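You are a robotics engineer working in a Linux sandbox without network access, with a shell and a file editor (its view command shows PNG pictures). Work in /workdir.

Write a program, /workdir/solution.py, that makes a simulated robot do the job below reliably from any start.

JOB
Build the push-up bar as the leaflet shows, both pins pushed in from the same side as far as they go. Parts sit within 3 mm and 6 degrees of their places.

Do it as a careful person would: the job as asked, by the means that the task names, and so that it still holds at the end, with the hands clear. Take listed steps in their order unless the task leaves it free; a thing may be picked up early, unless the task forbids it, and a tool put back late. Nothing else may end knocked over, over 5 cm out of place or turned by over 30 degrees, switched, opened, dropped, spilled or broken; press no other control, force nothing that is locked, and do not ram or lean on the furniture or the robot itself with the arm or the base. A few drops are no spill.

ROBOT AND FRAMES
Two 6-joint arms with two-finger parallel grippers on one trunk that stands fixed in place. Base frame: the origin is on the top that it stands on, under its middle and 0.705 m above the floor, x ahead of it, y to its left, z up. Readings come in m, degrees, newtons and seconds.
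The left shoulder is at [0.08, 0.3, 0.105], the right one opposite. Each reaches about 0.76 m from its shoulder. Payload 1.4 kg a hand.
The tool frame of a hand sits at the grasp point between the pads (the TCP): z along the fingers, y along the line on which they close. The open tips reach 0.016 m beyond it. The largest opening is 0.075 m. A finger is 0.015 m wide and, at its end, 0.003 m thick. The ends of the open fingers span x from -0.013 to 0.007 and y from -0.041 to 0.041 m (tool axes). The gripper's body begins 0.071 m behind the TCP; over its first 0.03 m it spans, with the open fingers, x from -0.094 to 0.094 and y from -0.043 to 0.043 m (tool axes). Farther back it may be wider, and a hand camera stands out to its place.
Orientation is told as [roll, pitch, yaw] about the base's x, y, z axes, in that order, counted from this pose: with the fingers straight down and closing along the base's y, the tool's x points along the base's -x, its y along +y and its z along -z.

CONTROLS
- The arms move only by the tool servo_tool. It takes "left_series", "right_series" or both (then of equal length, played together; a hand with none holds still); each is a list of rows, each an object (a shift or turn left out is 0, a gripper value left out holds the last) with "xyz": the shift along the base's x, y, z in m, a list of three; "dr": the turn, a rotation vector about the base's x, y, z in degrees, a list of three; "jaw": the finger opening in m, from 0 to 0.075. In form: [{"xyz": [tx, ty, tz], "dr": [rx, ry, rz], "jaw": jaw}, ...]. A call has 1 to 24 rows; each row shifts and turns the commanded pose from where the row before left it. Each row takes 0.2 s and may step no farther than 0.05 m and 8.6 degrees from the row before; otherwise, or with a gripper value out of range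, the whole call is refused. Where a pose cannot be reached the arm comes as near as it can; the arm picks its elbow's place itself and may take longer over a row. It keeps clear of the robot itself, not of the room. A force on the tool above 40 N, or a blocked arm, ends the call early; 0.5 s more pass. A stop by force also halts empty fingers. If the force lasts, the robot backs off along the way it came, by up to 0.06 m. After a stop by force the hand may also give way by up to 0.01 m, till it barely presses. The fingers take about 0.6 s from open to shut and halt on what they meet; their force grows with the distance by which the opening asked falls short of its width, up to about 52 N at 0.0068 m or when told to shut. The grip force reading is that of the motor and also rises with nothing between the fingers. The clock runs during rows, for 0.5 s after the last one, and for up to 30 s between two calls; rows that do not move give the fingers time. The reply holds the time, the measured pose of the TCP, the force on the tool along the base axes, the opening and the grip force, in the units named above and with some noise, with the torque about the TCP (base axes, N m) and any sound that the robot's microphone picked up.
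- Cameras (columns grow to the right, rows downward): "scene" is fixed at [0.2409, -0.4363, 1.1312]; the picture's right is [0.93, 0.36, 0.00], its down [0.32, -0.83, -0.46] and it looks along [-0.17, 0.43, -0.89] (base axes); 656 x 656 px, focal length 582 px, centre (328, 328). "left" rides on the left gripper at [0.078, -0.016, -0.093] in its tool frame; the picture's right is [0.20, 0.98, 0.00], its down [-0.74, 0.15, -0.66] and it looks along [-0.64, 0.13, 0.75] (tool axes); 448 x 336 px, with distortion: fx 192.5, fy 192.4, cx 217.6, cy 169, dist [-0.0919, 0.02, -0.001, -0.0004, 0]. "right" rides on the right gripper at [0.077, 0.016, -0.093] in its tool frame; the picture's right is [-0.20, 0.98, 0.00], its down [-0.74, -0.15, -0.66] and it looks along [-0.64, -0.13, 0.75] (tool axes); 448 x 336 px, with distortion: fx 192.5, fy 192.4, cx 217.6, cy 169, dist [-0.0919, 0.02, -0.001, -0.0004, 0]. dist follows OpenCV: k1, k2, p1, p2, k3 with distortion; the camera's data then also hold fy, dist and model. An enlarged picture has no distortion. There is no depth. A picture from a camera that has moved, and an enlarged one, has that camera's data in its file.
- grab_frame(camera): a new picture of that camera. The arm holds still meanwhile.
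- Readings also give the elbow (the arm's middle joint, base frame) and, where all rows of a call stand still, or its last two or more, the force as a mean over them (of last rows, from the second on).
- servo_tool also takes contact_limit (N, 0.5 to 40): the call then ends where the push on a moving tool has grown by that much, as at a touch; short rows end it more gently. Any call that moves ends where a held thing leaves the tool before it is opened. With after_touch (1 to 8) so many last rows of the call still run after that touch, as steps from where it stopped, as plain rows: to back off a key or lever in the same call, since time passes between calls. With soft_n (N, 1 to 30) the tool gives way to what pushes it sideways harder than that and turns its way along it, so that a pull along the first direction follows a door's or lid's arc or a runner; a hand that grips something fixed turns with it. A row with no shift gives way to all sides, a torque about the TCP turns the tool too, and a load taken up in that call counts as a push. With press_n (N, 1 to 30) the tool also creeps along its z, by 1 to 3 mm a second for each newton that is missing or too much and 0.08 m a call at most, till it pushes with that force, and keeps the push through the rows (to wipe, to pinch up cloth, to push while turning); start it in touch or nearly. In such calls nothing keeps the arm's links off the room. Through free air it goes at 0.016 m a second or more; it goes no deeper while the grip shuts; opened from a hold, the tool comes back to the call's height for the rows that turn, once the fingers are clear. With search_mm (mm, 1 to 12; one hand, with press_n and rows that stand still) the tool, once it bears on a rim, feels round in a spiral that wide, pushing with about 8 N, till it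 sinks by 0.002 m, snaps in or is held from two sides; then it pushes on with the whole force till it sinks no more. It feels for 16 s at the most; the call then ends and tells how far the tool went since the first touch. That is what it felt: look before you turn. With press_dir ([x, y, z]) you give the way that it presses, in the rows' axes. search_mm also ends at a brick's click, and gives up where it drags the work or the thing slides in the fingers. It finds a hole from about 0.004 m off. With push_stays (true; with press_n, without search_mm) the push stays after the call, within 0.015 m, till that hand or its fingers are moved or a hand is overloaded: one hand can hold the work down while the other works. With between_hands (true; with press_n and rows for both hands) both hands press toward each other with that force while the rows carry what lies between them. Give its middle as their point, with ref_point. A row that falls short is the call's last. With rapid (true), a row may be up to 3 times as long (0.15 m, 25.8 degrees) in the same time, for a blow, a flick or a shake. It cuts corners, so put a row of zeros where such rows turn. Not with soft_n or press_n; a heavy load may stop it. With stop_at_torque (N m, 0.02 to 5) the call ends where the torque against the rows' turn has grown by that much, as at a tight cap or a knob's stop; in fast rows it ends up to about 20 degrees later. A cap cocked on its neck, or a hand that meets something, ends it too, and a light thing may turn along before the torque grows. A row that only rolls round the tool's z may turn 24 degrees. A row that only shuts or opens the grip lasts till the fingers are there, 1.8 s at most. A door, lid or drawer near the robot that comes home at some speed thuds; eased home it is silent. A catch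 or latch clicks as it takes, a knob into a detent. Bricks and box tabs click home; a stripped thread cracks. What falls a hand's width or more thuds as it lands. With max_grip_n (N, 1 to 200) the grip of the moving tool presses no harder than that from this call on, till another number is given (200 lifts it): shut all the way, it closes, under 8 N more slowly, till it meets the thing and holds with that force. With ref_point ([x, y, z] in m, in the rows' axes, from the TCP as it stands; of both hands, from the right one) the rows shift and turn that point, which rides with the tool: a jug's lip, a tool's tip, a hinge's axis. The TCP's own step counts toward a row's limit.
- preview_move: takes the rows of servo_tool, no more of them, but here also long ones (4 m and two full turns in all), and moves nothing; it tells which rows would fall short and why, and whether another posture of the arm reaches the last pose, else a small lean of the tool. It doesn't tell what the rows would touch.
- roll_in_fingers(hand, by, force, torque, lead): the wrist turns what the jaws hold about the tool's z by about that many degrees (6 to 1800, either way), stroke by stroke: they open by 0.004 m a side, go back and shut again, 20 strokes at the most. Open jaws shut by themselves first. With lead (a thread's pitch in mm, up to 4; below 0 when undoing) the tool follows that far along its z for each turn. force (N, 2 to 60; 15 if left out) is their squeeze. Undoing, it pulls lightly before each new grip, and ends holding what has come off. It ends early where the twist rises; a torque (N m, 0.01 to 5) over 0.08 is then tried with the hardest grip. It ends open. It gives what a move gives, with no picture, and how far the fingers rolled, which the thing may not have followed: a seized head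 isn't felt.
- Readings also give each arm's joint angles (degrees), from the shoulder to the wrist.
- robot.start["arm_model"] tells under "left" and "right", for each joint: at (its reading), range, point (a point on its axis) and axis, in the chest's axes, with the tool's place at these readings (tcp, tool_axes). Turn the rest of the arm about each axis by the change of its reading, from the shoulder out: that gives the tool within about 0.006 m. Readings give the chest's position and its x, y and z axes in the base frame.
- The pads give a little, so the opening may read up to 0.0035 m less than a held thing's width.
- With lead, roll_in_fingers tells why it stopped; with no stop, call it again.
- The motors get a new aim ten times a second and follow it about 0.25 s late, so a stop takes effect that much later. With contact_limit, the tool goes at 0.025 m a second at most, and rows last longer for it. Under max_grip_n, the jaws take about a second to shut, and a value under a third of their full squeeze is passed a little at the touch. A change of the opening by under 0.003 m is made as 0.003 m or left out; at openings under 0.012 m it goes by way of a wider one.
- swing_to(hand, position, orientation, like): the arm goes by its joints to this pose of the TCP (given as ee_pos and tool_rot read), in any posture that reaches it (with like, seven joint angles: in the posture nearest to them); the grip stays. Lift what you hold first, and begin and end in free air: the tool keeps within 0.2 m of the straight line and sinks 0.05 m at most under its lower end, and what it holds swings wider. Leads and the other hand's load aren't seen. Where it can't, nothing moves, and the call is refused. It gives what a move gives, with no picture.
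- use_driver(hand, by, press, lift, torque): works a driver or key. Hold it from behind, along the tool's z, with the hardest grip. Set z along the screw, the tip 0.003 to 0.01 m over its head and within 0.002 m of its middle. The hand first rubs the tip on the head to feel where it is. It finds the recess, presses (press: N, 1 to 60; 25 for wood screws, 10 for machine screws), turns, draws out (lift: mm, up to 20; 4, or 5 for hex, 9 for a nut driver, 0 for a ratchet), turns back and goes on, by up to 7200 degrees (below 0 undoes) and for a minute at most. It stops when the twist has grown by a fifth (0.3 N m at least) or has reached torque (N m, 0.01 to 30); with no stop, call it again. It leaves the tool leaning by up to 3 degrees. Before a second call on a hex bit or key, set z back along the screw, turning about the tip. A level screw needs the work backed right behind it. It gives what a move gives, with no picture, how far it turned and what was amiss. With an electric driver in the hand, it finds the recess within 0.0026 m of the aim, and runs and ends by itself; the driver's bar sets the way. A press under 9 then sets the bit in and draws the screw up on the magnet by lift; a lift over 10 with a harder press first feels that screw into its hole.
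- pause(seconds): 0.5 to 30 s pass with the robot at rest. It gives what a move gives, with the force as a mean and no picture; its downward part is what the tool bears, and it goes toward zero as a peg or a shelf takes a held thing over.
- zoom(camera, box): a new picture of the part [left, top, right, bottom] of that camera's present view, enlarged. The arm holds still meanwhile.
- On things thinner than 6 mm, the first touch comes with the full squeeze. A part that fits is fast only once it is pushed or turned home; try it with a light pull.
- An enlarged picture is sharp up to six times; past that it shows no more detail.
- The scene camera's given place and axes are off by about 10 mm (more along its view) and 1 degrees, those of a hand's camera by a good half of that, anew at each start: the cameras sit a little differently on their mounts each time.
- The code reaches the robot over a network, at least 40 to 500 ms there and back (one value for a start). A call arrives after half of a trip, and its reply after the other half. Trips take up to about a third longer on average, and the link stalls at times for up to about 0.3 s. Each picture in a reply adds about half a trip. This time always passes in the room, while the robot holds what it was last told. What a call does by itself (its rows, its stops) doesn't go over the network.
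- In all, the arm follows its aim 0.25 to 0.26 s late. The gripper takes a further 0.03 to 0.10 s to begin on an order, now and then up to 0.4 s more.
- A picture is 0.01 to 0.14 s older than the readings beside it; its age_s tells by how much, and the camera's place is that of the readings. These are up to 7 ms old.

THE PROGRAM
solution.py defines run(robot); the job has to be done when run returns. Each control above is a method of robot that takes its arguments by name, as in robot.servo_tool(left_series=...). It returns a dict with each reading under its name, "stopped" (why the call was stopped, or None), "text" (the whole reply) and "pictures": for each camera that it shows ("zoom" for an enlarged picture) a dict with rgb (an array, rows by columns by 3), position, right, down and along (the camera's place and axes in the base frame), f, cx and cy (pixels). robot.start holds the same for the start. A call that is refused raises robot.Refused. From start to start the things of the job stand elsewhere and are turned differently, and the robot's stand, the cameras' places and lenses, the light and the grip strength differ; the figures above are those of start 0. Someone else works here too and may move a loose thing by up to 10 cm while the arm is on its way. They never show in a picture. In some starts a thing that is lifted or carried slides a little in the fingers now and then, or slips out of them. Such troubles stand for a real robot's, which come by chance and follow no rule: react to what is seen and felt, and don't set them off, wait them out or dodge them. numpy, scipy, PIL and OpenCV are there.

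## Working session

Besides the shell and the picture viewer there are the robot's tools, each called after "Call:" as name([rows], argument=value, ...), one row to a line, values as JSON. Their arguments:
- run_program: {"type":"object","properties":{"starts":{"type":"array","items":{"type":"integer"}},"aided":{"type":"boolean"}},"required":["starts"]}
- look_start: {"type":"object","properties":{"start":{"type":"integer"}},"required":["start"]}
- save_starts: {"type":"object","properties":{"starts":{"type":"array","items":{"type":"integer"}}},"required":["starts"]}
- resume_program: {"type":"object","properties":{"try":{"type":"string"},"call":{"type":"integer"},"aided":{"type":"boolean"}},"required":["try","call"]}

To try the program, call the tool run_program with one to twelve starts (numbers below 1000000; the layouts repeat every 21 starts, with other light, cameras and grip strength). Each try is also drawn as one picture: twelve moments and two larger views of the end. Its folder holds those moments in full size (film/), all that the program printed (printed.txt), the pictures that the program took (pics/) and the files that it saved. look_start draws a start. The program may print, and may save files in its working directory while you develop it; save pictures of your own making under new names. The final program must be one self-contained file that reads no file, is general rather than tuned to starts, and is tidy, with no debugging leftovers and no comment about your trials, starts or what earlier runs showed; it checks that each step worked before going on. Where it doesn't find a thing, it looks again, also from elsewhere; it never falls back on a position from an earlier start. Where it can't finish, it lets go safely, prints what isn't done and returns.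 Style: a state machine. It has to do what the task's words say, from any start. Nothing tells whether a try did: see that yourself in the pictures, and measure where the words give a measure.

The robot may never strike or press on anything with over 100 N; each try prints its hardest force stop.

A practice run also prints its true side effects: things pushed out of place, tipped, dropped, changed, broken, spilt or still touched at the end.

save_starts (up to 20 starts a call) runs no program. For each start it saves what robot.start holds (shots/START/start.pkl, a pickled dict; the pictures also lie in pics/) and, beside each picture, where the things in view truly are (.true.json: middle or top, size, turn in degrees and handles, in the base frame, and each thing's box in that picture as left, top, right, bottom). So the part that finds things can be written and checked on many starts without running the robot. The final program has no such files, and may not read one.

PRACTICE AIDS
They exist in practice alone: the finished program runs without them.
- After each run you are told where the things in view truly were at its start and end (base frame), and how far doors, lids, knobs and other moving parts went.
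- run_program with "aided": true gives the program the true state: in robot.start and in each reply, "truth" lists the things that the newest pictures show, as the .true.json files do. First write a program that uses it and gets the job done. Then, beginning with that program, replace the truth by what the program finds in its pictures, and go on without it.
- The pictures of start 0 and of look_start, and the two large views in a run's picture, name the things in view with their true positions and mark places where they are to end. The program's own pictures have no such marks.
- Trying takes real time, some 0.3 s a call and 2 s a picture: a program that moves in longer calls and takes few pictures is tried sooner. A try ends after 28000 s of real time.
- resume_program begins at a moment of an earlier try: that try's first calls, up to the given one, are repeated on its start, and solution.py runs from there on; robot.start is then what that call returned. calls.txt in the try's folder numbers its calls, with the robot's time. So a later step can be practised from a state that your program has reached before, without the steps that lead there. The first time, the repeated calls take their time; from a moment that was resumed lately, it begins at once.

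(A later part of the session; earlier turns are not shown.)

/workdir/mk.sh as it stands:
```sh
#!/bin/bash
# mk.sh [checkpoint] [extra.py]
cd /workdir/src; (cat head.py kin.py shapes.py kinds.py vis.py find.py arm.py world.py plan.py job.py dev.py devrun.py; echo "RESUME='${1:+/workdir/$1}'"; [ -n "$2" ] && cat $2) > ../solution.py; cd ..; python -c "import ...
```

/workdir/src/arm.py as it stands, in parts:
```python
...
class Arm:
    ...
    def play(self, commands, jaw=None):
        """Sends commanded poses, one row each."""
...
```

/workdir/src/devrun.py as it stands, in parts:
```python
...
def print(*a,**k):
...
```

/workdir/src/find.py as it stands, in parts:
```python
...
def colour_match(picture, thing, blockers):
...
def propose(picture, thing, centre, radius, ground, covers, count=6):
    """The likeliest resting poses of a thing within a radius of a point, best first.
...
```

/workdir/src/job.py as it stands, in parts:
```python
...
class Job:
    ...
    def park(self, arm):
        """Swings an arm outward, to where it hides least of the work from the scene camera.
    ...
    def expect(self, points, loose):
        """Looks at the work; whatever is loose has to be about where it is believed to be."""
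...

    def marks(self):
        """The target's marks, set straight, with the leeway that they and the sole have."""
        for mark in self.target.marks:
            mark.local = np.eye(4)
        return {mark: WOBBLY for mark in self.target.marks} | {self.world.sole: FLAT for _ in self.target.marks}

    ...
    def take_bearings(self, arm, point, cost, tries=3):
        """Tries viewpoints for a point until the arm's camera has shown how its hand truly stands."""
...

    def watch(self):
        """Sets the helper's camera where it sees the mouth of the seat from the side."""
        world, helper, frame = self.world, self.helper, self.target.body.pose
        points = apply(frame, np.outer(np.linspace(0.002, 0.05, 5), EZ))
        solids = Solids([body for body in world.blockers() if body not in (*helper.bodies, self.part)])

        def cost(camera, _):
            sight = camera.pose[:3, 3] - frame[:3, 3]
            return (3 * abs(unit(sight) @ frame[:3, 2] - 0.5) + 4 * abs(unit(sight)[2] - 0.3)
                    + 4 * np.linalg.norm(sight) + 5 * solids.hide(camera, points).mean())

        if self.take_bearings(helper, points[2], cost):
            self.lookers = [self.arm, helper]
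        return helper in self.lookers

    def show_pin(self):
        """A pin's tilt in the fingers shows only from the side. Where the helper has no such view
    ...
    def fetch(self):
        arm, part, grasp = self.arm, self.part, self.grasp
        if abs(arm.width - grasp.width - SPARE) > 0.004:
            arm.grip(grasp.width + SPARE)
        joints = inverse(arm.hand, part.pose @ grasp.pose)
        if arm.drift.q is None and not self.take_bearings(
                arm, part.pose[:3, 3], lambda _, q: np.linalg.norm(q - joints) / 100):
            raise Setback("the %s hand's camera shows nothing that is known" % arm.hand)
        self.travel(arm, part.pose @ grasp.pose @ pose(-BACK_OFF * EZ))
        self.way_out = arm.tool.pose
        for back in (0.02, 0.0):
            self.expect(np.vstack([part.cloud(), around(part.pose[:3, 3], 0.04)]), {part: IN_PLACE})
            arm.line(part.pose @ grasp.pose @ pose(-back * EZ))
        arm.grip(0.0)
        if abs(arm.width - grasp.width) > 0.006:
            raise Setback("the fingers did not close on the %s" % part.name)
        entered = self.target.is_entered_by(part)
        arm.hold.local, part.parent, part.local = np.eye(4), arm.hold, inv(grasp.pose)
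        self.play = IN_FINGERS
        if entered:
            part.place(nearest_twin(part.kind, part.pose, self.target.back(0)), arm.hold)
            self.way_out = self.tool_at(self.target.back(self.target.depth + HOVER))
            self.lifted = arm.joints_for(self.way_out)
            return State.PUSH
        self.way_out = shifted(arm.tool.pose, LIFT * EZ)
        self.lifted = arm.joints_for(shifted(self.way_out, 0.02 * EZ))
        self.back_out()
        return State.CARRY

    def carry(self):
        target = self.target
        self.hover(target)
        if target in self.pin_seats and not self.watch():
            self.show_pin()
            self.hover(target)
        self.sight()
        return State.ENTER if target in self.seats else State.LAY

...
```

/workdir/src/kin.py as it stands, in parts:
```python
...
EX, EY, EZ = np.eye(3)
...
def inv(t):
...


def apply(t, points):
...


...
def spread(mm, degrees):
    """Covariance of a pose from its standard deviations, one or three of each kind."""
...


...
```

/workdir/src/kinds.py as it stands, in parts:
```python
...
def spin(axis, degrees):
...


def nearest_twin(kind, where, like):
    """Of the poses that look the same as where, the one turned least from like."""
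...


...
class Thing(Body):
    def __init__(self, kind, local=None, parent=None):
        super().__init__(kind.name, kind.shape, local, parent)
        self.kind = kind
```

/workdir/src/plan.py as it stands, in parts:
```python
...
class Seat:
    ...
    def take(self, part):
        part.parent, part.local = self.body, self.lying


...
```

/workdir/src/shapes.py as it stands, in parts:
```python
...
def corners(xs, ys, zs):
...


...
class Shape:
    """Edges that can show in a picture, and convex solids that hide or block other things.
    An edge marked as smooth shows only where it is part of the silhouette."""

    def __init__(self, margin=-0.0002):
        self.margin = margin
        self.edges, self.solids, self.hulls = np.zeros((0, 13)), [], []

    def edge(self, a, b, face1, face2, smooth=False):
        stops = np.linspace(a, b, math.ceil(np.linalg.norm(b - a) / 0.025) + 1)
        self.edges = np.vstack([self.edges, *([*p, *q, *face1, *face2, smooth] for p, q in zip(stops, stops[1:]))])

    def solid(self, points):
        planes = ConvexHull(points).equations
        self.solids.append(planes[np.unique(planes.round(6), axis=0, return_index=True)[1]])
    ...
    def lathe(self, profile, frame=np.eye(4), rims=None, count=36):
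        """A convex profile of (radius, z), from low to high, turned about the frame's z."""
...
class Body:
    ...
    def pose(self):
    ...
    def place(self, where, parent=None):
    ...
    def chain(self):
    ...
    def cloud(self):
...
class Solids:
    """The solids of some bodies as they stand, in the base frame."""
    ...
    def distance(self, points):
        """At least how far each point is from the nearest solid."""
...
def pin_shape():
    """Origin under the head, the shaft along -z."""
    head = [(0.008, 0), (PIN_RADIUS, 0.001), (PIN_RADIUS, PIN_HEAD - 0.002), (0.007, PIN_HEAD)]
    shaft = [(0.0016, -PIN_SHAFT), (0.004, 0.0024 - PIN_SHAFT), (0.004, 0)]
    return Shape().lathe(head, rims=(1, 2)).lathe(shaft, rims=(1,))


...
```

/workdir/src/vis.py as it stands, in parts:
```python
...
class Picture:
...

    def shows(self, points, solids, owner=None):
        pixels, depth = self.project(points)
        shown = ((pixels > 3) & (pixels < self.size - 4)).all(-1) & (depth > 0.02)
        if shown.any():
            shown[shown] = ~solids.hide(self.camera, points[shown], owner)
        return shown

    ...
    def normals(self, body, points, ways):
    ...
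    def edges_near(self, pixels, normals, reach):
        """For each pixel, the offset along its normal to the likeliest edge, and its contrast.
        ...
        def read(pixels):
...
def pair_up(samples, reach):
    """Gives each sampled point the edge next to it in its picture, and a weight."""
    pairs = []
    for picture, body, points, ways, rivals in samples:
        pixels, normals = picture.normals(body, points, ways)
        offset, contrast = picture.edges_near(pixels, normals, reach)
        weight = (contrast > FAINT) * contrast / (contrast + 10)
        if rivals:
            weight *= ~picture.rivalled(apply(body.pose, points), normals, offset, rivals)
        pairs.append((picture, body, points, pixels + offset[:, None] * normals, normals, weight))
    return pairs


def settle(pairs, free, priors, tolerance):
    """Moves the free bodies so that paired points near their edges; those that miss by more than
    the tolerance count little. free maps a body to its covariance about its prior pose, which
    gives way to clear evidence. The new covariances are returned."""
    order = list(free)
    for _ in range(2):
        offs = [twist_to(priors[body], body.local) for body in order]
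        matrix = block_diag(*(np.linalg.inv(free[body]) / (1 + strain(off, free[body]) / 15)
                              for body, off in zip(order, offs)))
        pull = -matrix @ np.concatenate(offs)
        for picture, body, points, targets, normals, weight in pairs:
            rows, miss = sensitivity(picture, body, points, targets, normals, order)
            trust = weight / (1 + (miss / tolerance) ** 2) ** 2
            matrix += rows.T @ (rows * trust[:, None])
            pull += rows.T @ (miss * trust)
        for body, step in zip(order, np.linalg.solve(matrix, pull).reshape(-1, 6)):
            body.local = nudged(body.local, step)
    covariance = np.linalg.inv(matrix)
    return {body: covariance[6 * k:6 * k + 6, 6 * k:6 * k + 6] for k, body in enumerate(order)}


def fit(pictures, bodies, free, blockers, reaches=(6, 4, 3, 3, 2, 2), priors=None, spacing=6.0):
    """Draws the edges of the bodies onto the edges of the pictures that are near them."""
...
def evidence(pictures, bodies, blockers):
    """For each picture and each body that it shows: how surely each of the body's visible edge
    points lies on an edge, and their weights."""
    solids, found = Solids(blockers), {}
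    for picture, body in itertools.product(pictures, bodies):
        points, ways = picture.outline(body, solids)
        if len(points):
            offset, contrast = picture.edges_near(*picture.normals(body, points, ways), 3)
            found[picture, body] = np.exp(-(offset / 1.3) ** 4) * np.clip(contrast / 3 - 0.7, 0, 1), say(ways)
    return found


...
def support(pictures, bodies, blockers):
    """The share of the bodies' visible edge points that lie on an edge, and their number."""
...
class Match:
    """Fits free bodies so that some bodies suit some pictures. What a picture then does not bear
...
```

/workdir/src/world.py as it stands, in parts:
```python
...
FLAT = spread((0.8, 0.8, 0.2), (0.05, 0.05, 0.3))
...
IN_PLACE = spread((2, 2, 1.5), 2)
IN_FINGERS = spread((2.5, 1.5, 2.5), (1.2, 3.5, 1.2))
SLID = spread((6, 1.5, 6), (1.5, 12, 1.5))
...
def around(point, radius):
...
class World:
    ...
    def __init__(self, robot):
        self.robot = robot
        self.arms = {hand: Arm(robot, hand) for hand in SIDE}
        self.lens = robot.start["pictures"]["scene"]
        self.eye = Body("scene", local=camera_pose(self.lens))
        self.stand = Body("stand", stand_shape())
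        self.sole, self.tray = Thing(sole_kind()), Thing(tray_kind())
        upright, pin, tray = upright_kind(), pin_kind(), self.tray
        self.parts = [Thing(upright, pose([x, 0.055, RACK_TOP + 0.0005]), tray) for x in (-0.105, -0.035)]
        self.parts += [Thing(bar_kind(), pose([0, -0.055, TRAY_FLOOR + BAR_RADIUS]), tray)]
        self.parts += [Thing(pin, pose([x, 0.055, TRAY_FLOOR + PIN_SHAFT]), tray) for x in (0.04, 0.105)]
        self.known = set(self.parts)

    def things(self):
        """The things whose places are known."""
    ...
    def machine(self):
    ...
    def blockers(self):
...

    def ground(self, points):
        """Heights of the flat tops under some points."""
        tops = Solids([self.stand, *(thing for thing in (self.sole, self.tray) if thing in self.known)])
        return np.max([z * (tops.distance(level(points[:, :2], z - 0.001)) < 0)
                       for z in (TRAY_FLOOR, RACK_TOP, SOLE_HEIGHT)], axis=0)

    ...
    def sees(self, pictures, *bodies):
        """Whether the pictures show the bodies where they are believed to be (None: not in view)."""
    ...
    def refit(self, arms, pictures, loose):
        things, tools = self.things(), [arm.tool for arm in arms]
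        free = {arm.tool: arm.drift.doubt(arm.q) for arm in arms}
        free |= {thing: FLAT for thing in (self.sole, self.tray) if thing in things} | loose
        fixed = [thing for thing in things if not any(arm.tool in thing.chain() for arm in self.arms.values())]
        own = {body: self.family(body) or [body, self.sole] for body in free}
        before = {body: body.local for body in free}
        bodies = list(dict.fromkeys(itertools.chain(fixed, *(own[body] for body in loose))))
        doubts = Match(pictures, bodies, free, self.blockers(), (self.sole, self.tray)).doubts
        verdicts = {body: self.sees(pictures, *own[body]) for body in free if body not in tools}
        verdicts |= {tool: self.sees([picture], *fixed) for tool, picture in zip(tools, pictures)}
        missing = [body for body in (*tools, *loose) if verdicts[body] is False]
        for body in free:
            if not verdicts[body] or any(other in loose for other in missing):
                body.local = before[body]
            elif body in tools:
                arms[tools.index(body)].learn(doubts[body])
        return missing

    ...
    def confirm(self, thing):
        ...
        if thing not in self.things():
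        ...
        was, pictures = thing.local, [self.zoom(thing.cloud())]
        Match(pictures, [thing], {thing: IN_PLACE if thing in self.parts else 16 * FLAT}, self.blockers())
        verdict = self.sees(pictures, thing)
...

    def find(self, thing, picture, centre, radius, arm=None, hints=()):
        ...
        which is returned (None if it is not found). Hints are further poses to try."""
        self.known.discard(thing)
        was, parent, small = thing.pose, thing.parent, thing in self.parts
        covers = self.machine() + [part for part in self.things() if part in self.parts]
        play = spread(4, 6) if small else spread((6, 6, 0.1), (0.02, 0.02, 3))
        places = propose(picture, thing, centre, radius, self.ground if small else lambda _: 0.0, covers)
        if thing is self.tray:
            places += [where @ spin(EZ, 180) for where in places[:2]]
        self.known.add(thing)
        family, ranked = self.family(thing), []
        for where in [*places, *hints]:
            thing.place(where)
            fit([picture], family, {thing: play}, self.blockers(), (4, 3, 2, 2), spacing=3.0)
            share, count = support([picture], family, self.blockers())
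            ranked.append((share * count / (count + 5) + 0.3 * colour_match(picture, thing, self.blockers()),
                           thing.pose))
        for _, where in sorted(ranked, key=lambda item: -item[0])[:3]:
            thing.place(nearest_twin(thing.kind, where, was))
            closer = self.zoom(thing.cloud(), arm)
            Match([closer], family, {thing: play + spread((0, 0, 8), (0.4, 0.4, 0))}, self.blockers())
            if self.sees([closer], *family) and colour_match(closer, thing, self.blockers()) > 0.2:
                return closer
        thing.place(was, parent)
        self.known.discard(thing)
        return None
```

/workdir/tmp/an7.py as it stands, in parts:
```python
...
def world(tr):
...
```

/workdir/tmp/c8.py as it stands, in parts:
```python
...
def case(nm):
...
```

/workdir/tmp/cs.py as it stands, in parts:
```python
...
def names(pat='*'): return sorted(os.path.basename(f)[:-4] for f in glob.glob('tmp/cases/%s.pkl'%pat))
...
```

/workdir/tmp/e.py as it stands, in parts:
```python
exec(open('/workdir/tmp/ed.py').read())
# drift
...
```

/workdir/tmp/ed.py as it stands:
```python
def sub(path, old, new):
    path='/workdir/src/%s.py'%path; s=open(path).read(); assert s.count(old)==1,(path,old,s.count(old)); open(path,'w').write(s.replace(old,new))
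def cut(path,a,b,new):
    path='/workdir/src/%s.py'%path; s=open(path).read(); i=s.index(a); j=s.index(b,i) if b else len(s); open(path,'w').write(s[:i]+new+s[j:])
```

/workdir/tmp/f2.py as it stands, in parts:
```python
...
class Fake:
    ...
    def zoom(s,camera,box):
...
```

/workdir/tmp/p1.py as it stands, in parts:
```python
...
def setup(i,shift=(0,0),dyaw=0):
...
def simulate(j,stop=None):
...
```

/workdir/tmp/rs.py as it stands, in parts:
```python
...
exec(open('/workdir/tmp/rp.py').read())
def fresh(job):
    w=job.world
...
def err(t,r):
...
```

```bash
cd /workdir && python - <<'EOF'
exec(open('tmp/ed.py').read())
sub('shapes','''    An edge marked as smooth shows only where it is part of the silhouette."""

    def __init__(self, margin=-0.0002):
        self.margin = margin
''','''    An edge marked as smooth shows only where it is part of the silhouette. The solids hide
    a margin beyond themselves; with gloss, the edges may seem to lie that far off."""

    def __init__(self, margin=-0.0002, gloss=0.0):
        self.margin, self.gloss = margin, gloss
''')
sub('shapes',"return Shape().lathe(head","return Shape(gloss=0.0006).lathe(head")
sub('vis','''    def shows(self''','''    def gloss(self, body):
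        """By how many pixels reflections may displace the edges of a body."""
        return body.shape.gloss * self.f / np.linalg.norm((body.pose - self.camera.pose)[:3, 3])

    def shows(self''')
sub('vis',"picture.edges_near(pixels, normals, reach)\n        weight","picture.edges_near(pixels, normals, max(reach, picture.gloss(body)))\n        weight")
sub('vis',"trust = weight / (1 + (miss / tolerance) ** 2) ** 2","trust = weight / (1 + (miss / max(tolerance, picture.gloss(body))) ** 2) ** 2")
sub('vis','''            offset, contrast = picture.edges_near(*picture.normals(body, points, ways), 3)
            found[picture, body] = np.exp(-(offset / 1.3) ** 4)''','''            slack = max(1.3, 1.3 * picture.gloss(body))
            offset, contrast = picture.edges_near(*picture.normals(body, points, ways), slack + 1.7)
            found[picture, body] = np.exp(-(offset / slack) ** 4)''')
sub('world',"        fixed = [thing for thing in things if not any(arm.tool in thing.chain() for arm in self.arms.values())]",
"        fixed = [body for body in (self.stand, *things)\n                 if not any(arm.tool in body.chain() for arm in self.arms.values())]")
EOF
sed -i 's/^def fresh(job):/def fresh(job):\n    for b in job.world.machine()+job.keep_out: b.shape.gloss=0.0/' tmp/rs.py
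cat > tmp/pins.py <<'EOF'
"""errors of pin fits by gloss"""
exec(open('/workdir/tmp/c8.py').read().split("if __name__")[0])
g=float(sys.argv[1]); R={}
for nm in names('01[67]*'):
    if os.path.getsize('tmp/cases/%s.pkl'%nm) and int(nm[-3:])<105: continue
    job,arms,ps,loose,state,r=case(nm); w=job.world
    if job.part.name!='pin' or job.arm not in arms: continue
    job.part.shape.gloss=g; m=w.refit(arms,ps,loose); seat=state!='FETCH' and job.target in job.seats
    e=err(job.part,r)-err(w.sole if seat else w.tray,r)*[1,1,0]; s=[support([p],[job.part],w.blockers()) for p in ps]
    R[nm]=(state,seat,len(ps),e,min([a for a,c in s if c>25]+[1]),bool(m))
pickle.dump(R,open('tmp/pins%s.pkl'%g,'wb'))
for seat in(0,1):
    L=[v for v in R.values() if v[1]==seat and np.isfinite(v[3]).all()]; E=np.array([v[3] for v in L]); n=np.linalg.norm(E,axis=1)
    print(g,'seat',seat,len(L),'mean',E.mean(0).round(2),'norm pct',np.percentile(n,[50,80,95]).round(1),'sup',np.percentile([v[4] for v in L],[2,10,50]).round(2),'missing',sum(v[5] for v in L))
EOF
(timeout 570 python tmp/pins.py 0 > tmp/o1 2>&1 &); timeout 570 python tmp/pins.py 0.0006; sleep 45; cat tmp/o1
```

```text
0.0006 seat 0 89 mean [ 0.18 -0.13 -0.07] norm pct [1.1 1.8 3.5] sup [0.62 0.65 0.78] missing 0
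0.0006 seat 1 117 mean [-0.    0.23  0.31] norm pct [1.  1.3 1.9] sup [0.66 0.73 0.88] missing 0
Still running in the background as job /tmp/bash_jobs.1000/7da9a2657ea3 (pid 5652).
```

```bash
sleep 20; cat /workdir/tmp/o1; ps aux | grep pins.py | head -3
```

```text
agent     5692  0.0  0.0   4320  2620 ?        S    16:38   0:00 grep pins.py
```

```bash
cd /workdir && python - <<'EOF'
exec(open('tmp/ed.py').read())
sub('kinds',"""        self.kind = kind
""","""        self.kind = kind
        self.lies = False       # whether it lies loose on a flat top
""")
sub('world',"IN_FINGERS =","LYING = spread((3, 3, 0.4), (0.5, 0.5, 3))      # in the base frame\nIN_FINGERS =")
sub('world','''    def ground(self''','''    def play(self, thing):
        """How far a thing that is not held may be from where it is believed to be."""
        axes = block_diag(*[thing.pose[:3, :3]] * 2)
        return axes.T @ LYING @ axes if thing.lies else IN_PLACE

    def ground(self''')
sub('world',"        self.known = set(self.parts)\n","        self.sole.lies = self.tray.lies = True\n        self.known = set(self.parts)\n")
sub('world',"{thing: IN_PLACE if thing in self.parts else 16 * FLAT}","{thing: self.play(thing)}")
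cut('world','        self.known.discard(thing)\n        was, parent',None,'''        self.known.discard(thing)
        was, parent, small = thing.pose, thing.parent, thing in self.parts
        covers = self.machine() + [part for part in self.things() if part in self.parts]
        places = propose(picture, thing, centre, radius, self.ground if small else lambda _: 0.0, covers)
        if thing is self.tray:
            places += [where @ spin(EZ, 180) for where in places[:2]]
        self.known.add(thing)
        family, ranked = self.family(thing), []
        for k, where in enumerate([*places, *hints]):
            thing.place(where)
            thing.lies = k < len(places) or not small
            fit([picture], family, {thing: 4 * self.play(thing)}, self.blockers(), (4, 3, 2, 2), spacing=3.0)
            share, count = support([picture], family, self.blockers())
            merit = share * count / (count + 5) + 0.3 * colour_match(picture, thing, self.blockers())
            ranked.append((merit, thing.pose, thing.lies))
        for _, where, thing.lies in sorted(ranked, key=lambda item: -item[0])[:3]:
            thing.place(nearest_twin(thing.kind, where, was))
            closer = self.zoom(thing.cloud(), arm)
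            Match([closer], family, {thing: self.play(thing) + spread(3, 0.4)}, self.blockers())
            if self.sees([closer], *family) and colour_match(closer, thing, self.blockers()) > 0.2:
                return closer
        thing.place(was, parent)
        self.known.discard(thing)
        return None
''')
sub('plan',"        part.parent, part.local = self.body, self.lying\n","        part.parent, part.local, part.lies = self.body, self.lying, not self.depth\n")
sub('job',"0.04)]), {part: IN_PLACE})","0.04)]), {part: self.world.play(part)})")
sub('job',"""        self.expect(np.vstack([part.cloud(), around(part.pose[:3, 3], 0.04)]),
                    {part: IN_PLACE if target in self.seats else spread(3, 3)})
""","        self.expect_part()\n")
sub('job',"            self.expect(np.vstack([part.cloud(), around(part.pose[:3, 3], 0.04)]), {part: self.world.play(part)})\n","            self.expect_part()\n")
sub('job','''    def marks(self):''','''    def expect_part(self):
        part = self.part
        self.expect(np.vstack([part.cloud(), around(part.pose[:3, 3], 0.04)]), {part: self.world.play(part)})

    def marks(self):''')
sub('job',"""        if self.take_bearings(helper, points[2], cost):
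            self.lookers = [self.arm, helper]
""","""        if self.take_bearings(helper, points[2], cost):
            self.lookers = [self.arm, helper]
        else:
            self.park(helper)
""")
sub('job',"""        if target in self.pin_seats and not self.watch():
""","""        watched = (target in self.pin_seats or self.retried) and self.watch()
        if target in self.pin_seats and not watched:
""")
EOF
sed -i 's/^def fresh(job):/def fresh(job):\n    for t in [job.world.sole,job.world.tray,*job.world.parts]: t.lies=t not in job.world.parts or bool(t.parent and t.parent.name=="spot")/' tmp/rs.py
(python tmp/f2.py 0 1 2 3 4 5 6 7 8 9 > tmp/o1 2>&1 &) ; python tmp/f2.py 10 11 12 13 14 15 16 17 18 19 > tmp/o2 2>&1; sleep 15; cat tmp/o1 tmp/o2
```

```text
0 eye [ 0.8 -2.7 13.8  0.6  0.2  0.3] 0s 14s 7  [('sol', [0.0, 0.0, 1.0]), ('tra', [1.0, -1.0, 0.0]), ('upr', [0.0, -0.0, -1.0])] 5
1 eye [ 1.6  0.4  1.2 -0.3  0.8  0.2] 0s 11s 7  [('sol', [0.0, 1.0, 2.0]), ('tra', [0.0, 1.0, -0.0]), ('upr', [0.0, 2.0, 0.0])] 5
2 eye [ 0.3  1.5  4.5 -0.6  0.  -0. ] 0s 8s 7  [('sol', [1.0, -1.0, 2.0]), ('tra', [1.0, -0.0, -0.0]), ('upr', [0.0, -1.0, -1.0])] 5
3 eye [ 0.   2.6  7.2 -1.3 -0.3 -0.1] 0s 24s 9  [('sol', [-1.0, -0.0, 2.0]), ('tra', [-1.0, -1.0, -0.0]), ('upr', [-1.0, 1.0, -1.0])] 4
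4 eye [  1.8  -0.5 -16.    0.    0.8   0.2] 0s 16s 7  [('sol', [0.0, -1.0, 2.0]), ('tra', [0.0, 0.0, -0.0]), ('upr', [-0.0, 0.0, -1.0])] 5
5 eye [ 0.7 -0.7  8.2  0.2  0.  -0. ] 0s 9s 7  [('sol', [-0.0, -0.0, 2.0]), ('tra', [0.0, -0.0, -0.0]), ('upr', [-1.0, 1.0, -1.0])] 5
6 eye [ 0.3 -1.6 15.4  0.2 -0.   0.3] 0s 14s 7  [('sol', [0.0, -1.0, 2.0]), ('tra', [-0.0, -0.0, -0.0]), ('upr', [-0.0, -0.0, -1.0])] 5
7 eye [  2.5   3.4 -11.8  -0.3   0.8  -0.1] 0s 9s 7  [('sol', [-1.0, 1.0, 2.0]), ('tra', [-1.0, 2.0, -0.0]), ('upr', [-1.0, 2.0, -1.0])] 5
8 eye [ 0.6  0.2  2.6 -0.2  0.2  0.5] 0s 8s 7  [('sol', [0.0, -1.0, 2.0]), ('tra', [-1.0, 0.0, -0.0]), ('upr', [-0.0, -0.0, -1.0])] 5
9 eye [  0.1  -0.1 -11.9   0.5  -0.1  -0.3] 0s 11s 7  [('sol', [0.0, -0.0, 2.0]), ('tra', [-0.0, 1.0, -0.0]), ('upr', [0.0, 1.0, -1.0])] 5
10 eye [-1.2  2.9  1.  -0.1 -0.4 -0.5] 0s 10s 7  [('sol', [-0.0, -0.0, 1.0]), ('tra', [-1.0, -0.0, 0.0]), ('upr', [-0.0, -1.0, -1.0])] 5
11 eye [-4.6 -0.   4.2 -0.1 -0.8  0.8] 0s 18s 7  [('sol', [0.0, 0.0, 2.0]), ('tra', [0.0, 0.0, -0.0]), ('upr', [1.0, 1.0, -1.0])] 5
12 eye [-2.8  1.1  5.1 -0.7 -1.   0.6] 0s 16s 7  [('sol', [-0.0, -0.0, 2.0]), ('tra', [0.0, 1.0, -0.0]), ('upr', [-1.0, 1.0, -1.0])] 5
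13 eye [-1.5 -3.7 -4.6  1.2 -0.4  0.7] 0s 14s 7  [('sol', [0.0, 0.0, 1.0]), ('tra', [-0.0, 0.0, 0.0]), ('upr', [0.0, 0.0, -1.0])] 5
14 eye [-0.3 -0.9 14.   0.3 -0.2 -0.3] 0s 8s 7  [('sol', [-0.0, -0.0, 2.0]), ('tra', [-1.0, 0.0, -0.0]), ('upr', [-2.0, 0.0, -1.0])] 5
15 eye [-0.6  1.2 -6.6 -0.9 -0.4 -0.3] 0s 17s 7  [('sol', [0.0, 1.0, 2.0]), ('tra', [0.0, 2.0, -0.0]), ('upr', [0.0, 2.0, -1.0])] 5
16 eye [ 3.   0.6 34.   0.   0.9 -0.1] 0s 11s 7  [('sol', [-0.0, 1.0, 1.0]), ('tra', [-0.0, 2.0, 0.0]), ('upr', [-0.0, 2.0, -1.0])] 5
17 eye [ 1.1 -0.  -0.5 -0.   0.2 -0.8] 0s 19s 7  [('sol', [0.0, 0.0, 2.0]), ('tra', [0.0, 0.0, -0.0]), ('upr', [1.0, 1.0, -1.0])] 5
18 eye [-0.8  1.9  1.7 -0.9 -0.5 -0.1] 0s 14s 7  [('sol', [-0.0, 0.0, 2.0]), ('tra', [-1.0, 1.0, -0.0]), ('upr', [-0.0, 1.0, -1.0])] 5
19 eye [-2.5  1.7 -9.5 -0.5  0.1  1.3] 0s 14s 7  [('sol', [-0.0, -0.0, 1.0]), ('tra', [0.0, -0.0, 0.0]), ('upr', [0.0, 0.0, -0.0])] 5
```

```bash
cd /workdir && cat > tmp/p5.py <<'EOF'
exec(open('/workdir/tmp/p1.py').read().split("if __name__")[0])
rng=np.random.default_rng(1)
for k in range(4):
  for i in range(20):
    while True:
        a=rng.uniform(0,6.283); sh=rng.uniform(.06,.1)*np.array([math.cos(a),math.sin(a)]); dy=rng.uniform(-15,15)
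        j=setup(i,sh,dy); w=j.world
        pts=apply(w.sole.pose,corners(np.linspace(-.135,.135,15),np.linspace(-.05,.05,6),[-.018]))
        if Solids([w.stand,w.tray]).distance(pts).min()>.005 and np.abs(apply(inv(w.tray.pose),pts)[:,:2]/[.155,.115]).max(1).min()>1: break
    t0=time.time(); print('%2d'%i,sh.round(3).tolist(),round(dy,1),(w.sole.pose[:2,3]*1000).round(),simulate(j),'%.0fs'%(time.time()-t0),flush=True)
EOF
nohup nice python tmp/p5.py > tmp/p5.out 2>&1 &
cd /workdir; ./mk.sh; sleep 40; cat tmp/p5.out
```

```text
 0 [0.069, -0.023] -2.3 [247. -81.]  |upr 27 1.0 1.0 |upr 27 1.0 1.0 |gri -12 0.9 0.9 |R:pin* 60 1.0 1.0 |R:pin 75 1.0 0.7 W(d0.23 ax0.2 el13) |pin* -45 1.0 0.6 |R:pin 60 1.0 0.9 W(d0.27 ax0.1 el13) 26s
 1 [0.036, -0.067] 1.5 [258. -13.]  |upr 27 1.0 1.0 |upr 27 1.0 1.0 |gri 24 1.0 1.0 |pin* 60 1.0 1.0 |pin 90 1.0 0.8 W(d0.26 ax0.4 el17) |pin* -52 1.0 0.7 |pin 97 0.8 0.9 W(d0.26 ax0.4 el17) 7s
 2 [-0.044, 0.08] -5.9 [196. 146.]  |upr 27 1.0 1.0 |upr 9 1.0 0.6 |gri 24 1.0 1.0 |pin* 60 1.0 1.0 |pin 90 1.0 0.9 W(d0.25 ax0.5 el19) |pin* -52 1.0 0.7 |pin 97 0.8 0.9 W(d0.33 ax0.5 el14) 7s
```

Call:
run_program(starts=[4,7,8,11,17,18], aided=true)

```text
start 4: the program ran to its end; ended at 458 s after 312 calls; force stops 0; side effects: none; picture: runs/018_start4/film.png
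truly, at the start (base frame, m): bar sole middle [0.213, 0.004, 0.012], turned 47.0 degrees; grip bar middle [0.527, 0.225, 0.022], turned 38.0 degrees; bar upright middle [0.377, 0.246, 0.063], turned 38.0 degrees; locking pin middle [0.49, 0.336, 0.041], turned 38.0 degrees; bar upright middle [0.432, 0.29, 0.063], turned 38.0 degrees; locking pin middle [0.541, 0.377, 0.041], turned 38.0 degrees; bar tray middle [0.493, 0.268, 0.014], turned 38.0 degrees; coffee pad middle [0.442, 0.583, 0.018], turned 135.0 degrees; coffee pad middle [0.442, 0.583, 0.006], turned 135.0 degrees; coffee mill middle [0.587, 0.573, 0.083], turned 45.0 degrees; coffee mill drawer middle [0.603, 0.557, 0.032], slid to 0.0 (shut 0.0, open 0.075); coffee mill crank middle [0.634, 0.62, 0.198], turned to 0.0 degrees (shut 0.0, open 360.0); coffee dripper middle [0.404, 0.696, 0.159], turned -55.0 degrees; coffee carafe middle [0.406, 0.693, 0.058], turned -55.0 degrees
truly, at the end (base frame, m): bar sole middle [0.213, 0.004, 0.012], turned 47.0 degrees; grip bar middle [0.213, 0.003, 0.102], turned 47.0 degrees; bar upright middle [0.142, -0.073, 0.066], turned -133.0 degrees; locking pin middle [0.147, -0.077, 0.101], turned -133.0 degrees; bar upright middle [0.285, 0.08, 0.066], turned 47.0 degrees; locking pin middle [0.291, 0.075, 0.101], turned -133.0 degrees; coffee dripper middle [0.404, 0.696, 0.159], turned -55.0 degrees; coffee pad middle [0.442, 0.583, 0.018], turned 135.0 degrees; coffee carafe middle [0.406, 0.693, 0.058], turned -55.0 degrees; coffee pad middle [0.442, 0.583, 0.006], turned 135.0 degrees; coffee mill middle [0.587, 0.573, 0.083], turned 45.0 degrees; bar tray middle [0.493, 0.269, 0.014], turned 38.0 degrees; coffee mill crank middle [0.634, 0.62,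 0.198], turned to 0.0 degrees (shut 0.0, open 360.0); coffee mill drawer middle [0.603, 0.557, 0.032], slid to 0.0 (shut 0.0, open 0.075)
truly, parts that move: coffee mill drawer slides from 0 (shut) to 75 (open) mm: 0 at the start, 0 to 0 on the way, 0 at the end; coffee mill crank turns from 0 (shut) to 360 (open) degrees: 0 at the start, 0 to 0 on the way, 0 at the end
The push-up bar is built, with both pins pushed home from the same side.

start 7: the program ran to its end; ended at 442 s after 305 calls; force stops 0; side effects: none; picture: runs/018_start7/film.png
truly, at the start (base frame, m): bar sole middle [0.209, -0.015, 0.012], turned 64.0 degrees; grip bar middle [0.478, 0.191, 0.022], turned 35.0 degrees; bar upright middle [0.329, 0.221, 0.063], turned 36.0 degrees; locking pin middle [0.448, 0.304, 0.041], turned 35.0 degrees; bar upright middle [0.387, 0.261, 0.063], turned 35.0 degrees; locking pin middle [0.502, 0.341, 0.041], turned 35.0 degrees; coffee dripper middle [0.368, 0.661, 0.159], turned -55.0 degrees; coffee carafe middle [0.37, 0.658, 0.058], turned -55.0 degrees; coffee pad middle [0.407, 0.548, 0.018], turned 135.0 degrees; coffee pad middle [0.407, 0.548, 0.006], turned 135.0 degrees; coffee mill middle [0.552, 0.537, 0.083], turned 45.0 degrees; coffee mill drawer middle [0.567, 0.522, 0.032], slid to 0.0 (shut 0.0, open 0.075); bar tray middle [0.447, 0.236, 0.014], turned 35.0 degrees; coffee mill crank middle [0.599, 0.585, 0.198], turned to 0.0 degrees (shut 0.0, open 360.0); cup of coffee beans middle [0.58, 0.665, 0.035], turned 135.0 degrees
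truly, at the end (base frame, m): bar sole middle [0.208, -0.015, 0.012], turned 64.0 degrees; grip bar middle [0.209, -0.015, 0.102], turned -116.0 degrees; bar upright middle [0.162, -0.109, 0.066], turned -116.0 degrees; locking pin middle [0.168, -0.112, 0.101], turned -116.0 degrees; bar upright middle [0.255, 0.079, 0.066], turned -117.0 degrees; locking pin middle [0.262, 0.075, 0.101], turned -117.0 degrees; coffee dripper middle [0.368, 0.661, 0.159], turned -55.0 degrees; coffee carafe middle [0.37, 0.658, 0.058], turned -55.0 degrees; coffee pad middle [0.407, 0.548, 0.018], turned 135.0 degrees; coffee pad middle [0.407, 0.548, 0.006], turned 135.0 degrees; coffee mill crank middle [0.599, 0.585, 0.198], turned to 0.0 degrees (shut 0.0, open 360.0); coffee mill middle [0.552, 0.537, 0.083], turned 45.0 degrees; coffee mill drawer middle [0.567, 0.522, 0.032], slid to 0.0 (shut 0.0, open 0.075); bar tray middle [0.447, 0.236, 0.014], turned 35.0 degrees; cup of coffee beans middle [0.58, 0.665, 0.035], turned 135.0 degrees
truly, parts that move: coffee mill drawer slides from 0 (shut) to 75 (open) mm: 0 at the start, 0 to 0 on the way, 0 at the end; coffee mill crank turns from 0 (shut) to 360 (open) degrees: 0 at the start, 0 to 0 on the way, 0 at the end
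The push-up bar is built, with both pins pushed home from the same side.

start 8: the program ran to its end; ended at 614 s after 308 calls; force stops 0; side effects: none; picture: runs/018_start8/film.png
truly, at the start (base frame, m): bar sole middle [0.253, 0.051, 0.012], turned 22.0 degrees; grip bar middle [0.527, 0.228, 0.022], turned 44.0 degrees; bar upright middle [0.375, 0.234, 0.063], turned 44.0 degrees; locking pin middle [0.479, 0.335, 0.041], turned 44.0 degrees; bar upright middle [0.425, 0.283, 0.063], turned 44.0 degrees; locking pin middle [0.526, 0.38, 0.041], turned 44.0 degrees; bar tray middle [0.489, 0.267, 0.014], turned 44.0 degrees; coffee pad middle [0.442, 0.583, 0.018], turned 135.0 degrees; coffee pad middle [0.442, 0.583, 0.006], turned 135.0 degrees; coffee mill middle [0.587, 0.573, 0.083], turned 45.0 degrees; coffee mill drawer middle [0.603, 0.557, 0.032], slid to 0.0 (shut 0.0, open 0.075); coffee mill crank middle [0.634, 0.62, 0.198], turned to 0.0 degrees (shut 0.0, open 360.0); coffee dripper middle [0.404, 0.696, 0.159], turned -55.0 degrees; coffee carafe middle [0.406, 0.693, 0.058], turned -55.0 degrees
truly, at the end (base frame, m): bar sole middle [0.253, 0.051, 0.012], turned 22.0 degrees; grip bar middle [0.253, 0.05, 0.102], turned 22.0 degrees; bar upright middle [0.156, 0.01, 0.066], turned 22.0 degrees; locking pin middle [0.158, 0.004, 0.101], turned -158.0 degrees; bar upright middle [0.35, 0.091, 0.066], turned 22.0 degrees; locking pin middle [0.353, 0.085, 0.101], turned 22.0 degrees; coffee dripper middle [0.404, 0.696, 0.159], turned -55.0 degrees; coffee pad middle [0.442, 0.583, 0.018], turned 135.0 degrees; coffee carafe middle [0.406, 0.693, 0.058], turned -55.0 degrees; coffee pad middle [0.442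, 0.583, 0.006], turned 135.0 degrees; coffee mill middle [0.587, 0.573, 0.083], turned 45.0 degrees; bar tray middle [0.489, 0.267, 0.014], turned 44.0 degrees; coffee mill crank middle [0.634, 0.62, 0.198], turned to 0.0 degrees (shut 0.0, open 360.0); coffee mill drawer middle [0.603, 0.557, 0.032], slid to 0.0 (shut 0.0, open 0.075)
truly, parts that move: coffee mill drawer slides from 0 (shut) to 75 (open) mm: 0 at the start, 0 to 0 on the way, 0 at the end; coffee mill crank turns from 0 (shut) to 360 (open) degrees: 0 at the start, 0 to 0 on the way, 0 at the end
  SETBACK #27 Setback not seen as expected: upright
  SETBACK #28 Setback the left arm was stopped: stopped in row 6 (left hand): the held thing left the tool; the commanded pose is now the measured one
  SETBACK #46 Setback not seen as expected: upright
The push-up bar is built, with both pins pushed home from the same side.

start 11: the program ran to its end; ended at 414 s after 270 calls; force stops 0; side effects: none; picture: runs/018_start11/film.png
truly, at the start (base frame, m): bar sole middle [0.193, -0.008, 0.012], turned 36.0 degrees; grip bar middle [0.482, 0.188, 0.022], turned 42.0 degrees; bar upright middle [0.33, 0.199, 0.063], turned 42.0 degrees; locking pin middle [0.437, 0.296, 0.041], turned 42.0 degrees; bar upright middle [0.381, 0.245, 0.064], turned 42.0 degrees; locking pin middle [0.485, 0.34, 0.041], turned 42.0 degrees; bar tray middle [0.445, 0.229, 0.014], turned 42.0 degrees; coffee pad middle [0.407, 0.548, 0.018], turned 135.0 degrees; coffee pad middle [0.407, 0.548, 0.006], turned 135.0 degrees; coffee mill middle [0.552, 0.537, 0.083], turned 45.0 degrees; coffee mill crank middle [0.599, 0.585, 0.198], turned to 0.0 degrees (shut 0.0, open 360.0); coffee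 dripper middle [0.368, 0.661, 0.159], turned -55.0 degrees; coffee carafe middle [0.37, 0.658, 0.058], turned -55.0 degrees; cup of coffee beans middle [0.58, 0.665, 0.035], turned 135.0 degrees
truly, at the end (base frame, m): bar sole middle [0.193, -0.008, 0.012], turned 36.0 degrees; grip bar middle [0.193, -0.007, 0.102], turned 36.0 degrees; bar upright middle [0.108, -0.069, 0.066], turned -144.0 degrees; locking pin middle [0.112, -0.074, 0.101], turned -144.0 degrees; bar upright middle [0.278, 0.054, 0.066], turned 36.0 degrees; locking pin middle [0.282, 0.049, 0.101], turned -144.0 degrees; coffee dripper middle [0.368, 0.661, 0.159], turned -55.0 degrees; coffee carafe middle [0.37, 0.658, 0.058], turned -55.0 degrees; coffee pad middle [0.407, 0.548, 0.018], turned 135.0 degrees; coffee pad middle [0.407, 0.548, 0.006], turned 135.0 degrees; coffee mill middle [0.552, 0.537, 0.083], turned 45.0 degrees; coffee mill crank middle [0.599, 0.585, 0.198], turned to 0.0 degrees (shut 0.0, open 360.0); coffee mill drawer middle [0.567, 0.522, 0.032], slid to 0.0 (shut 0.0, open 0.075); bar tray middle [0.445, 0.229, 0.014], turned 42.0 degrees; cup of coffee beans middle [0.58, 0.665, 0.035], turned 135.0 degrees
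truly, parts that move: coffee mill crank turns from 0 (shut) to 360 (open) degrees: 0 at the start, 0 to 0 on the way, 0 at the end; coffee mill drawer slides from 0 (shut) to 75 (open) mm: 0 at the start, 0 to 0 on the way, 0 at the end
The push-up bar is built, with both pins pushed home from the same side.

start 17: the program ran to its end; ended at 542 s after 294 calls; force stops 0; side effects: none; picture: runs/018_start17/film.png
truly, at the start (base frame, m): bar sole middle [0.152, -0.072, 0.012], turned 26.0 degrees; grip bar middle [0.44, 0.168, 0.022], turned 43.0 degrees; bar upright middle [0.288, 0.177, 0.063], turned 43.0 degrees; locking pin middle [0.395, 0.276, 0.041], turned 43.0 degrees; bar upright middle [0.34, 0.225, 0.063], turned 43.0 degrees; locking pin middle [0.443, 0.32, 0.041], turned 43.0 degrees; bar tray middle [0.403, 0.208, 0.014], turned 43.0 degrees; coffee pad middle [0.371, 0.513, 0.018], turned 135.0 degrees; coffee pad middle [0.371, 0.513, 0.006], turned 135.0 degrees; coffee mill middle [0.516, 0.502, 0.083], turned 45.0 degrees; coffee mill crank middle [0.564, 0.549, 0.198], turned to 0.0 degrees (shut 0.0, open 360.0); coffee dripper middle [0.333, 0.626, 0.159], turned -55.0 degrees; coffee carafe middle [0.335, 0.623, 0.058], turned -55.0 degrees; cup of coffee beans middle [0.544, 0.629, 0.035], turned 135.0 degrees; mug middle [0.662, 0.583, 0.046], turned -75.0 degrees
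truly, at the end (base frame, m): bar sole middle [0.152, -0.071, 0.012], turned 26.0 degrees; grip bar middle [0.152, -0.072, 0.102], turned 27.0 degrees; bar upright middle [0.058, -0.118, 0.066], turned -152.0 degrees; locking pin middle [0.061, -0.124, 0.101], turned 28.0 degrees; bar upright middle [0.246, -0.025, 0.066], turned 25.0 degrees; locking pin middle [0.25, -0.032, 0.101], turned -155.0 degrees; coffee dripper middle [0.333, 0.626, 0.159], turned -55.0 degrees; coffee carafe middle [0.335, 0.623, 0.058], turned -55.0 degrees; coffee pad middle [0.371, 0.513, 0.018], turned 135.0 degrees; coffee pad middle [0.371, 0.513, 0.006], turned 135.0 degrees; coffee mill crank middle [0.564, 0.549, 0.198], turned to 0.0 degrees (shut 0.0, open 360.0); coffee mill middle [0.516, 0.502, 0.083], turned 45.0 degrees; coffee mill drawer middle [0.532, 0.486, 0.032], slid to 0.0 (shut 0.0, open 0.075); cup of coffee beans middle [0.544, 0.629, 0.035], turned 135.0 degrees; bar tray middle [0.403, 0.208, 0.014], turned 43.0 degrees; kitchen scale middle [0.488, 0.785, 0.009], turned 45.0 degrees
truly, parts that move: coffee mill crank turns from 0 (shut) to 360 (open) degrees: 0 at the start, 0 to 0 on the way, 0 at the end; coffee mill drawer slides from 0 (shut) to 75 (open) mm: 0 at the start, 0 to 0 on the way, 0 at the end
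  SETBACK #276 Setback not seen as expected: pin
The push-up bar is built, with both pins pushed home from the same side.

start 18: the program ran to its end; ended at 224 s after 172 calls; force stops 0; side effects: none; picture: runs/018_start18/film.png
truly, at the start (base frame, m): bar sole middle [0.151, -0.054, 0.012], turned 30.0 degrees; grip bar middle [0.463, 0.156, 0.022], turned 38.0 degrees; bar upright middle [0.312, 0.177, 0.063], turned 38.0 degrees; locking pin middle [0.426, 0.267, 0.041], turned 38.0 degrees; bar upright middle [0.367, 0.221, 0.063], turned 38.0 degrees; locking pin middle [0.477, 0.308, 0.041], turned 38.0 degrees; bar tray middle [0.429, 0.199, 0.014], turned 38.0 degrees; coffee pad middle [0.371, 0.513, 0.018], turned 135.0 degrees; coffee mill middle [0.516, 0.502, 0.083], turned 45.0 degrees; coffee pad middle [0.371, 0.513, 0.006], turned 135.0 degrees; coffee mill drawer middle [0.532, 0.486, 0.032], slid to 0.0 (shut 0.0, open 0.075); coffee mill crank middle [0.564, 0.549, 0.198], turned to 0.0 degrees (shut 0.0, open 360.0); coffee dripper middle [0.333, 0.626, 0.159], turned -55.0 degrees; coffee carafe middle [0.335, 0.623, 0.058], turned -55.0 degrees; cup of coffee beans middle [0.544, 0.629, 0.035], turned 135.0 degrees
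truly, at the end (base frame, m): bar sole middle [0.151, -0.054, 0.012], turned 30.0 degrees; grip bar middle [0.15, -0.054, 0.102], turned 30.0 degrees; bar upright middle [0.06, -0.107, 0.066], turned -150.0 degrees; locking pin middle [0.427, 0.266, 0.041], turned 39.0 degrees; bar upright middle [0.241, 0.0, 0.066], turned 30.0 degrees; locking pin middle [0.477, 0.308, 0.041], turned 38.0 degrees; coffee dripper middle [0.333, 0.626, 0.159], turned -55.0 degrees; coffee carafe middle [0.335, 0.623, 0.058], turned -55.0 degrees; coffee pad middle [0.371, 0.513, 0.018], turned 135.0 degrees; coffee pad middle [0.371, 0.513, 0.006], turned 135.0 degrees; coffee mill crank middle [0.564, 0.549, 0.198], turned to 0.0 degrees (shut 0.0, open 360.0); coffee mill middle [0.516, 0.502, 0.083], turned 45.0 degrees
truly, parts that move: coffee mill drawer slides from 0 (shut) to 75 (open) mm: 0 at the start, 0 to 0 on the way, 0 at the end; coffee mill crank turns from 0 (shut) to 360 (open) degrees: 0 at the start, 0 to 0 on the way, 0 at the end
  SETBACK #115 Setback the left arm was stopped: stopped in row 6 (left hand): the held thing left the tool; the commanded pose is now the measured one
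  SETBACK #140 Setback no way to bring the pin to its place
  SETBACK #148 Setback no way to bring the pin to its place
  SETBACK #156 Setback no way to bring the pin to its place
  SETBACK #164 Setback no way to bring the pin to its place
  SETBACK #172 Setback no way to bring the pin to its place
```

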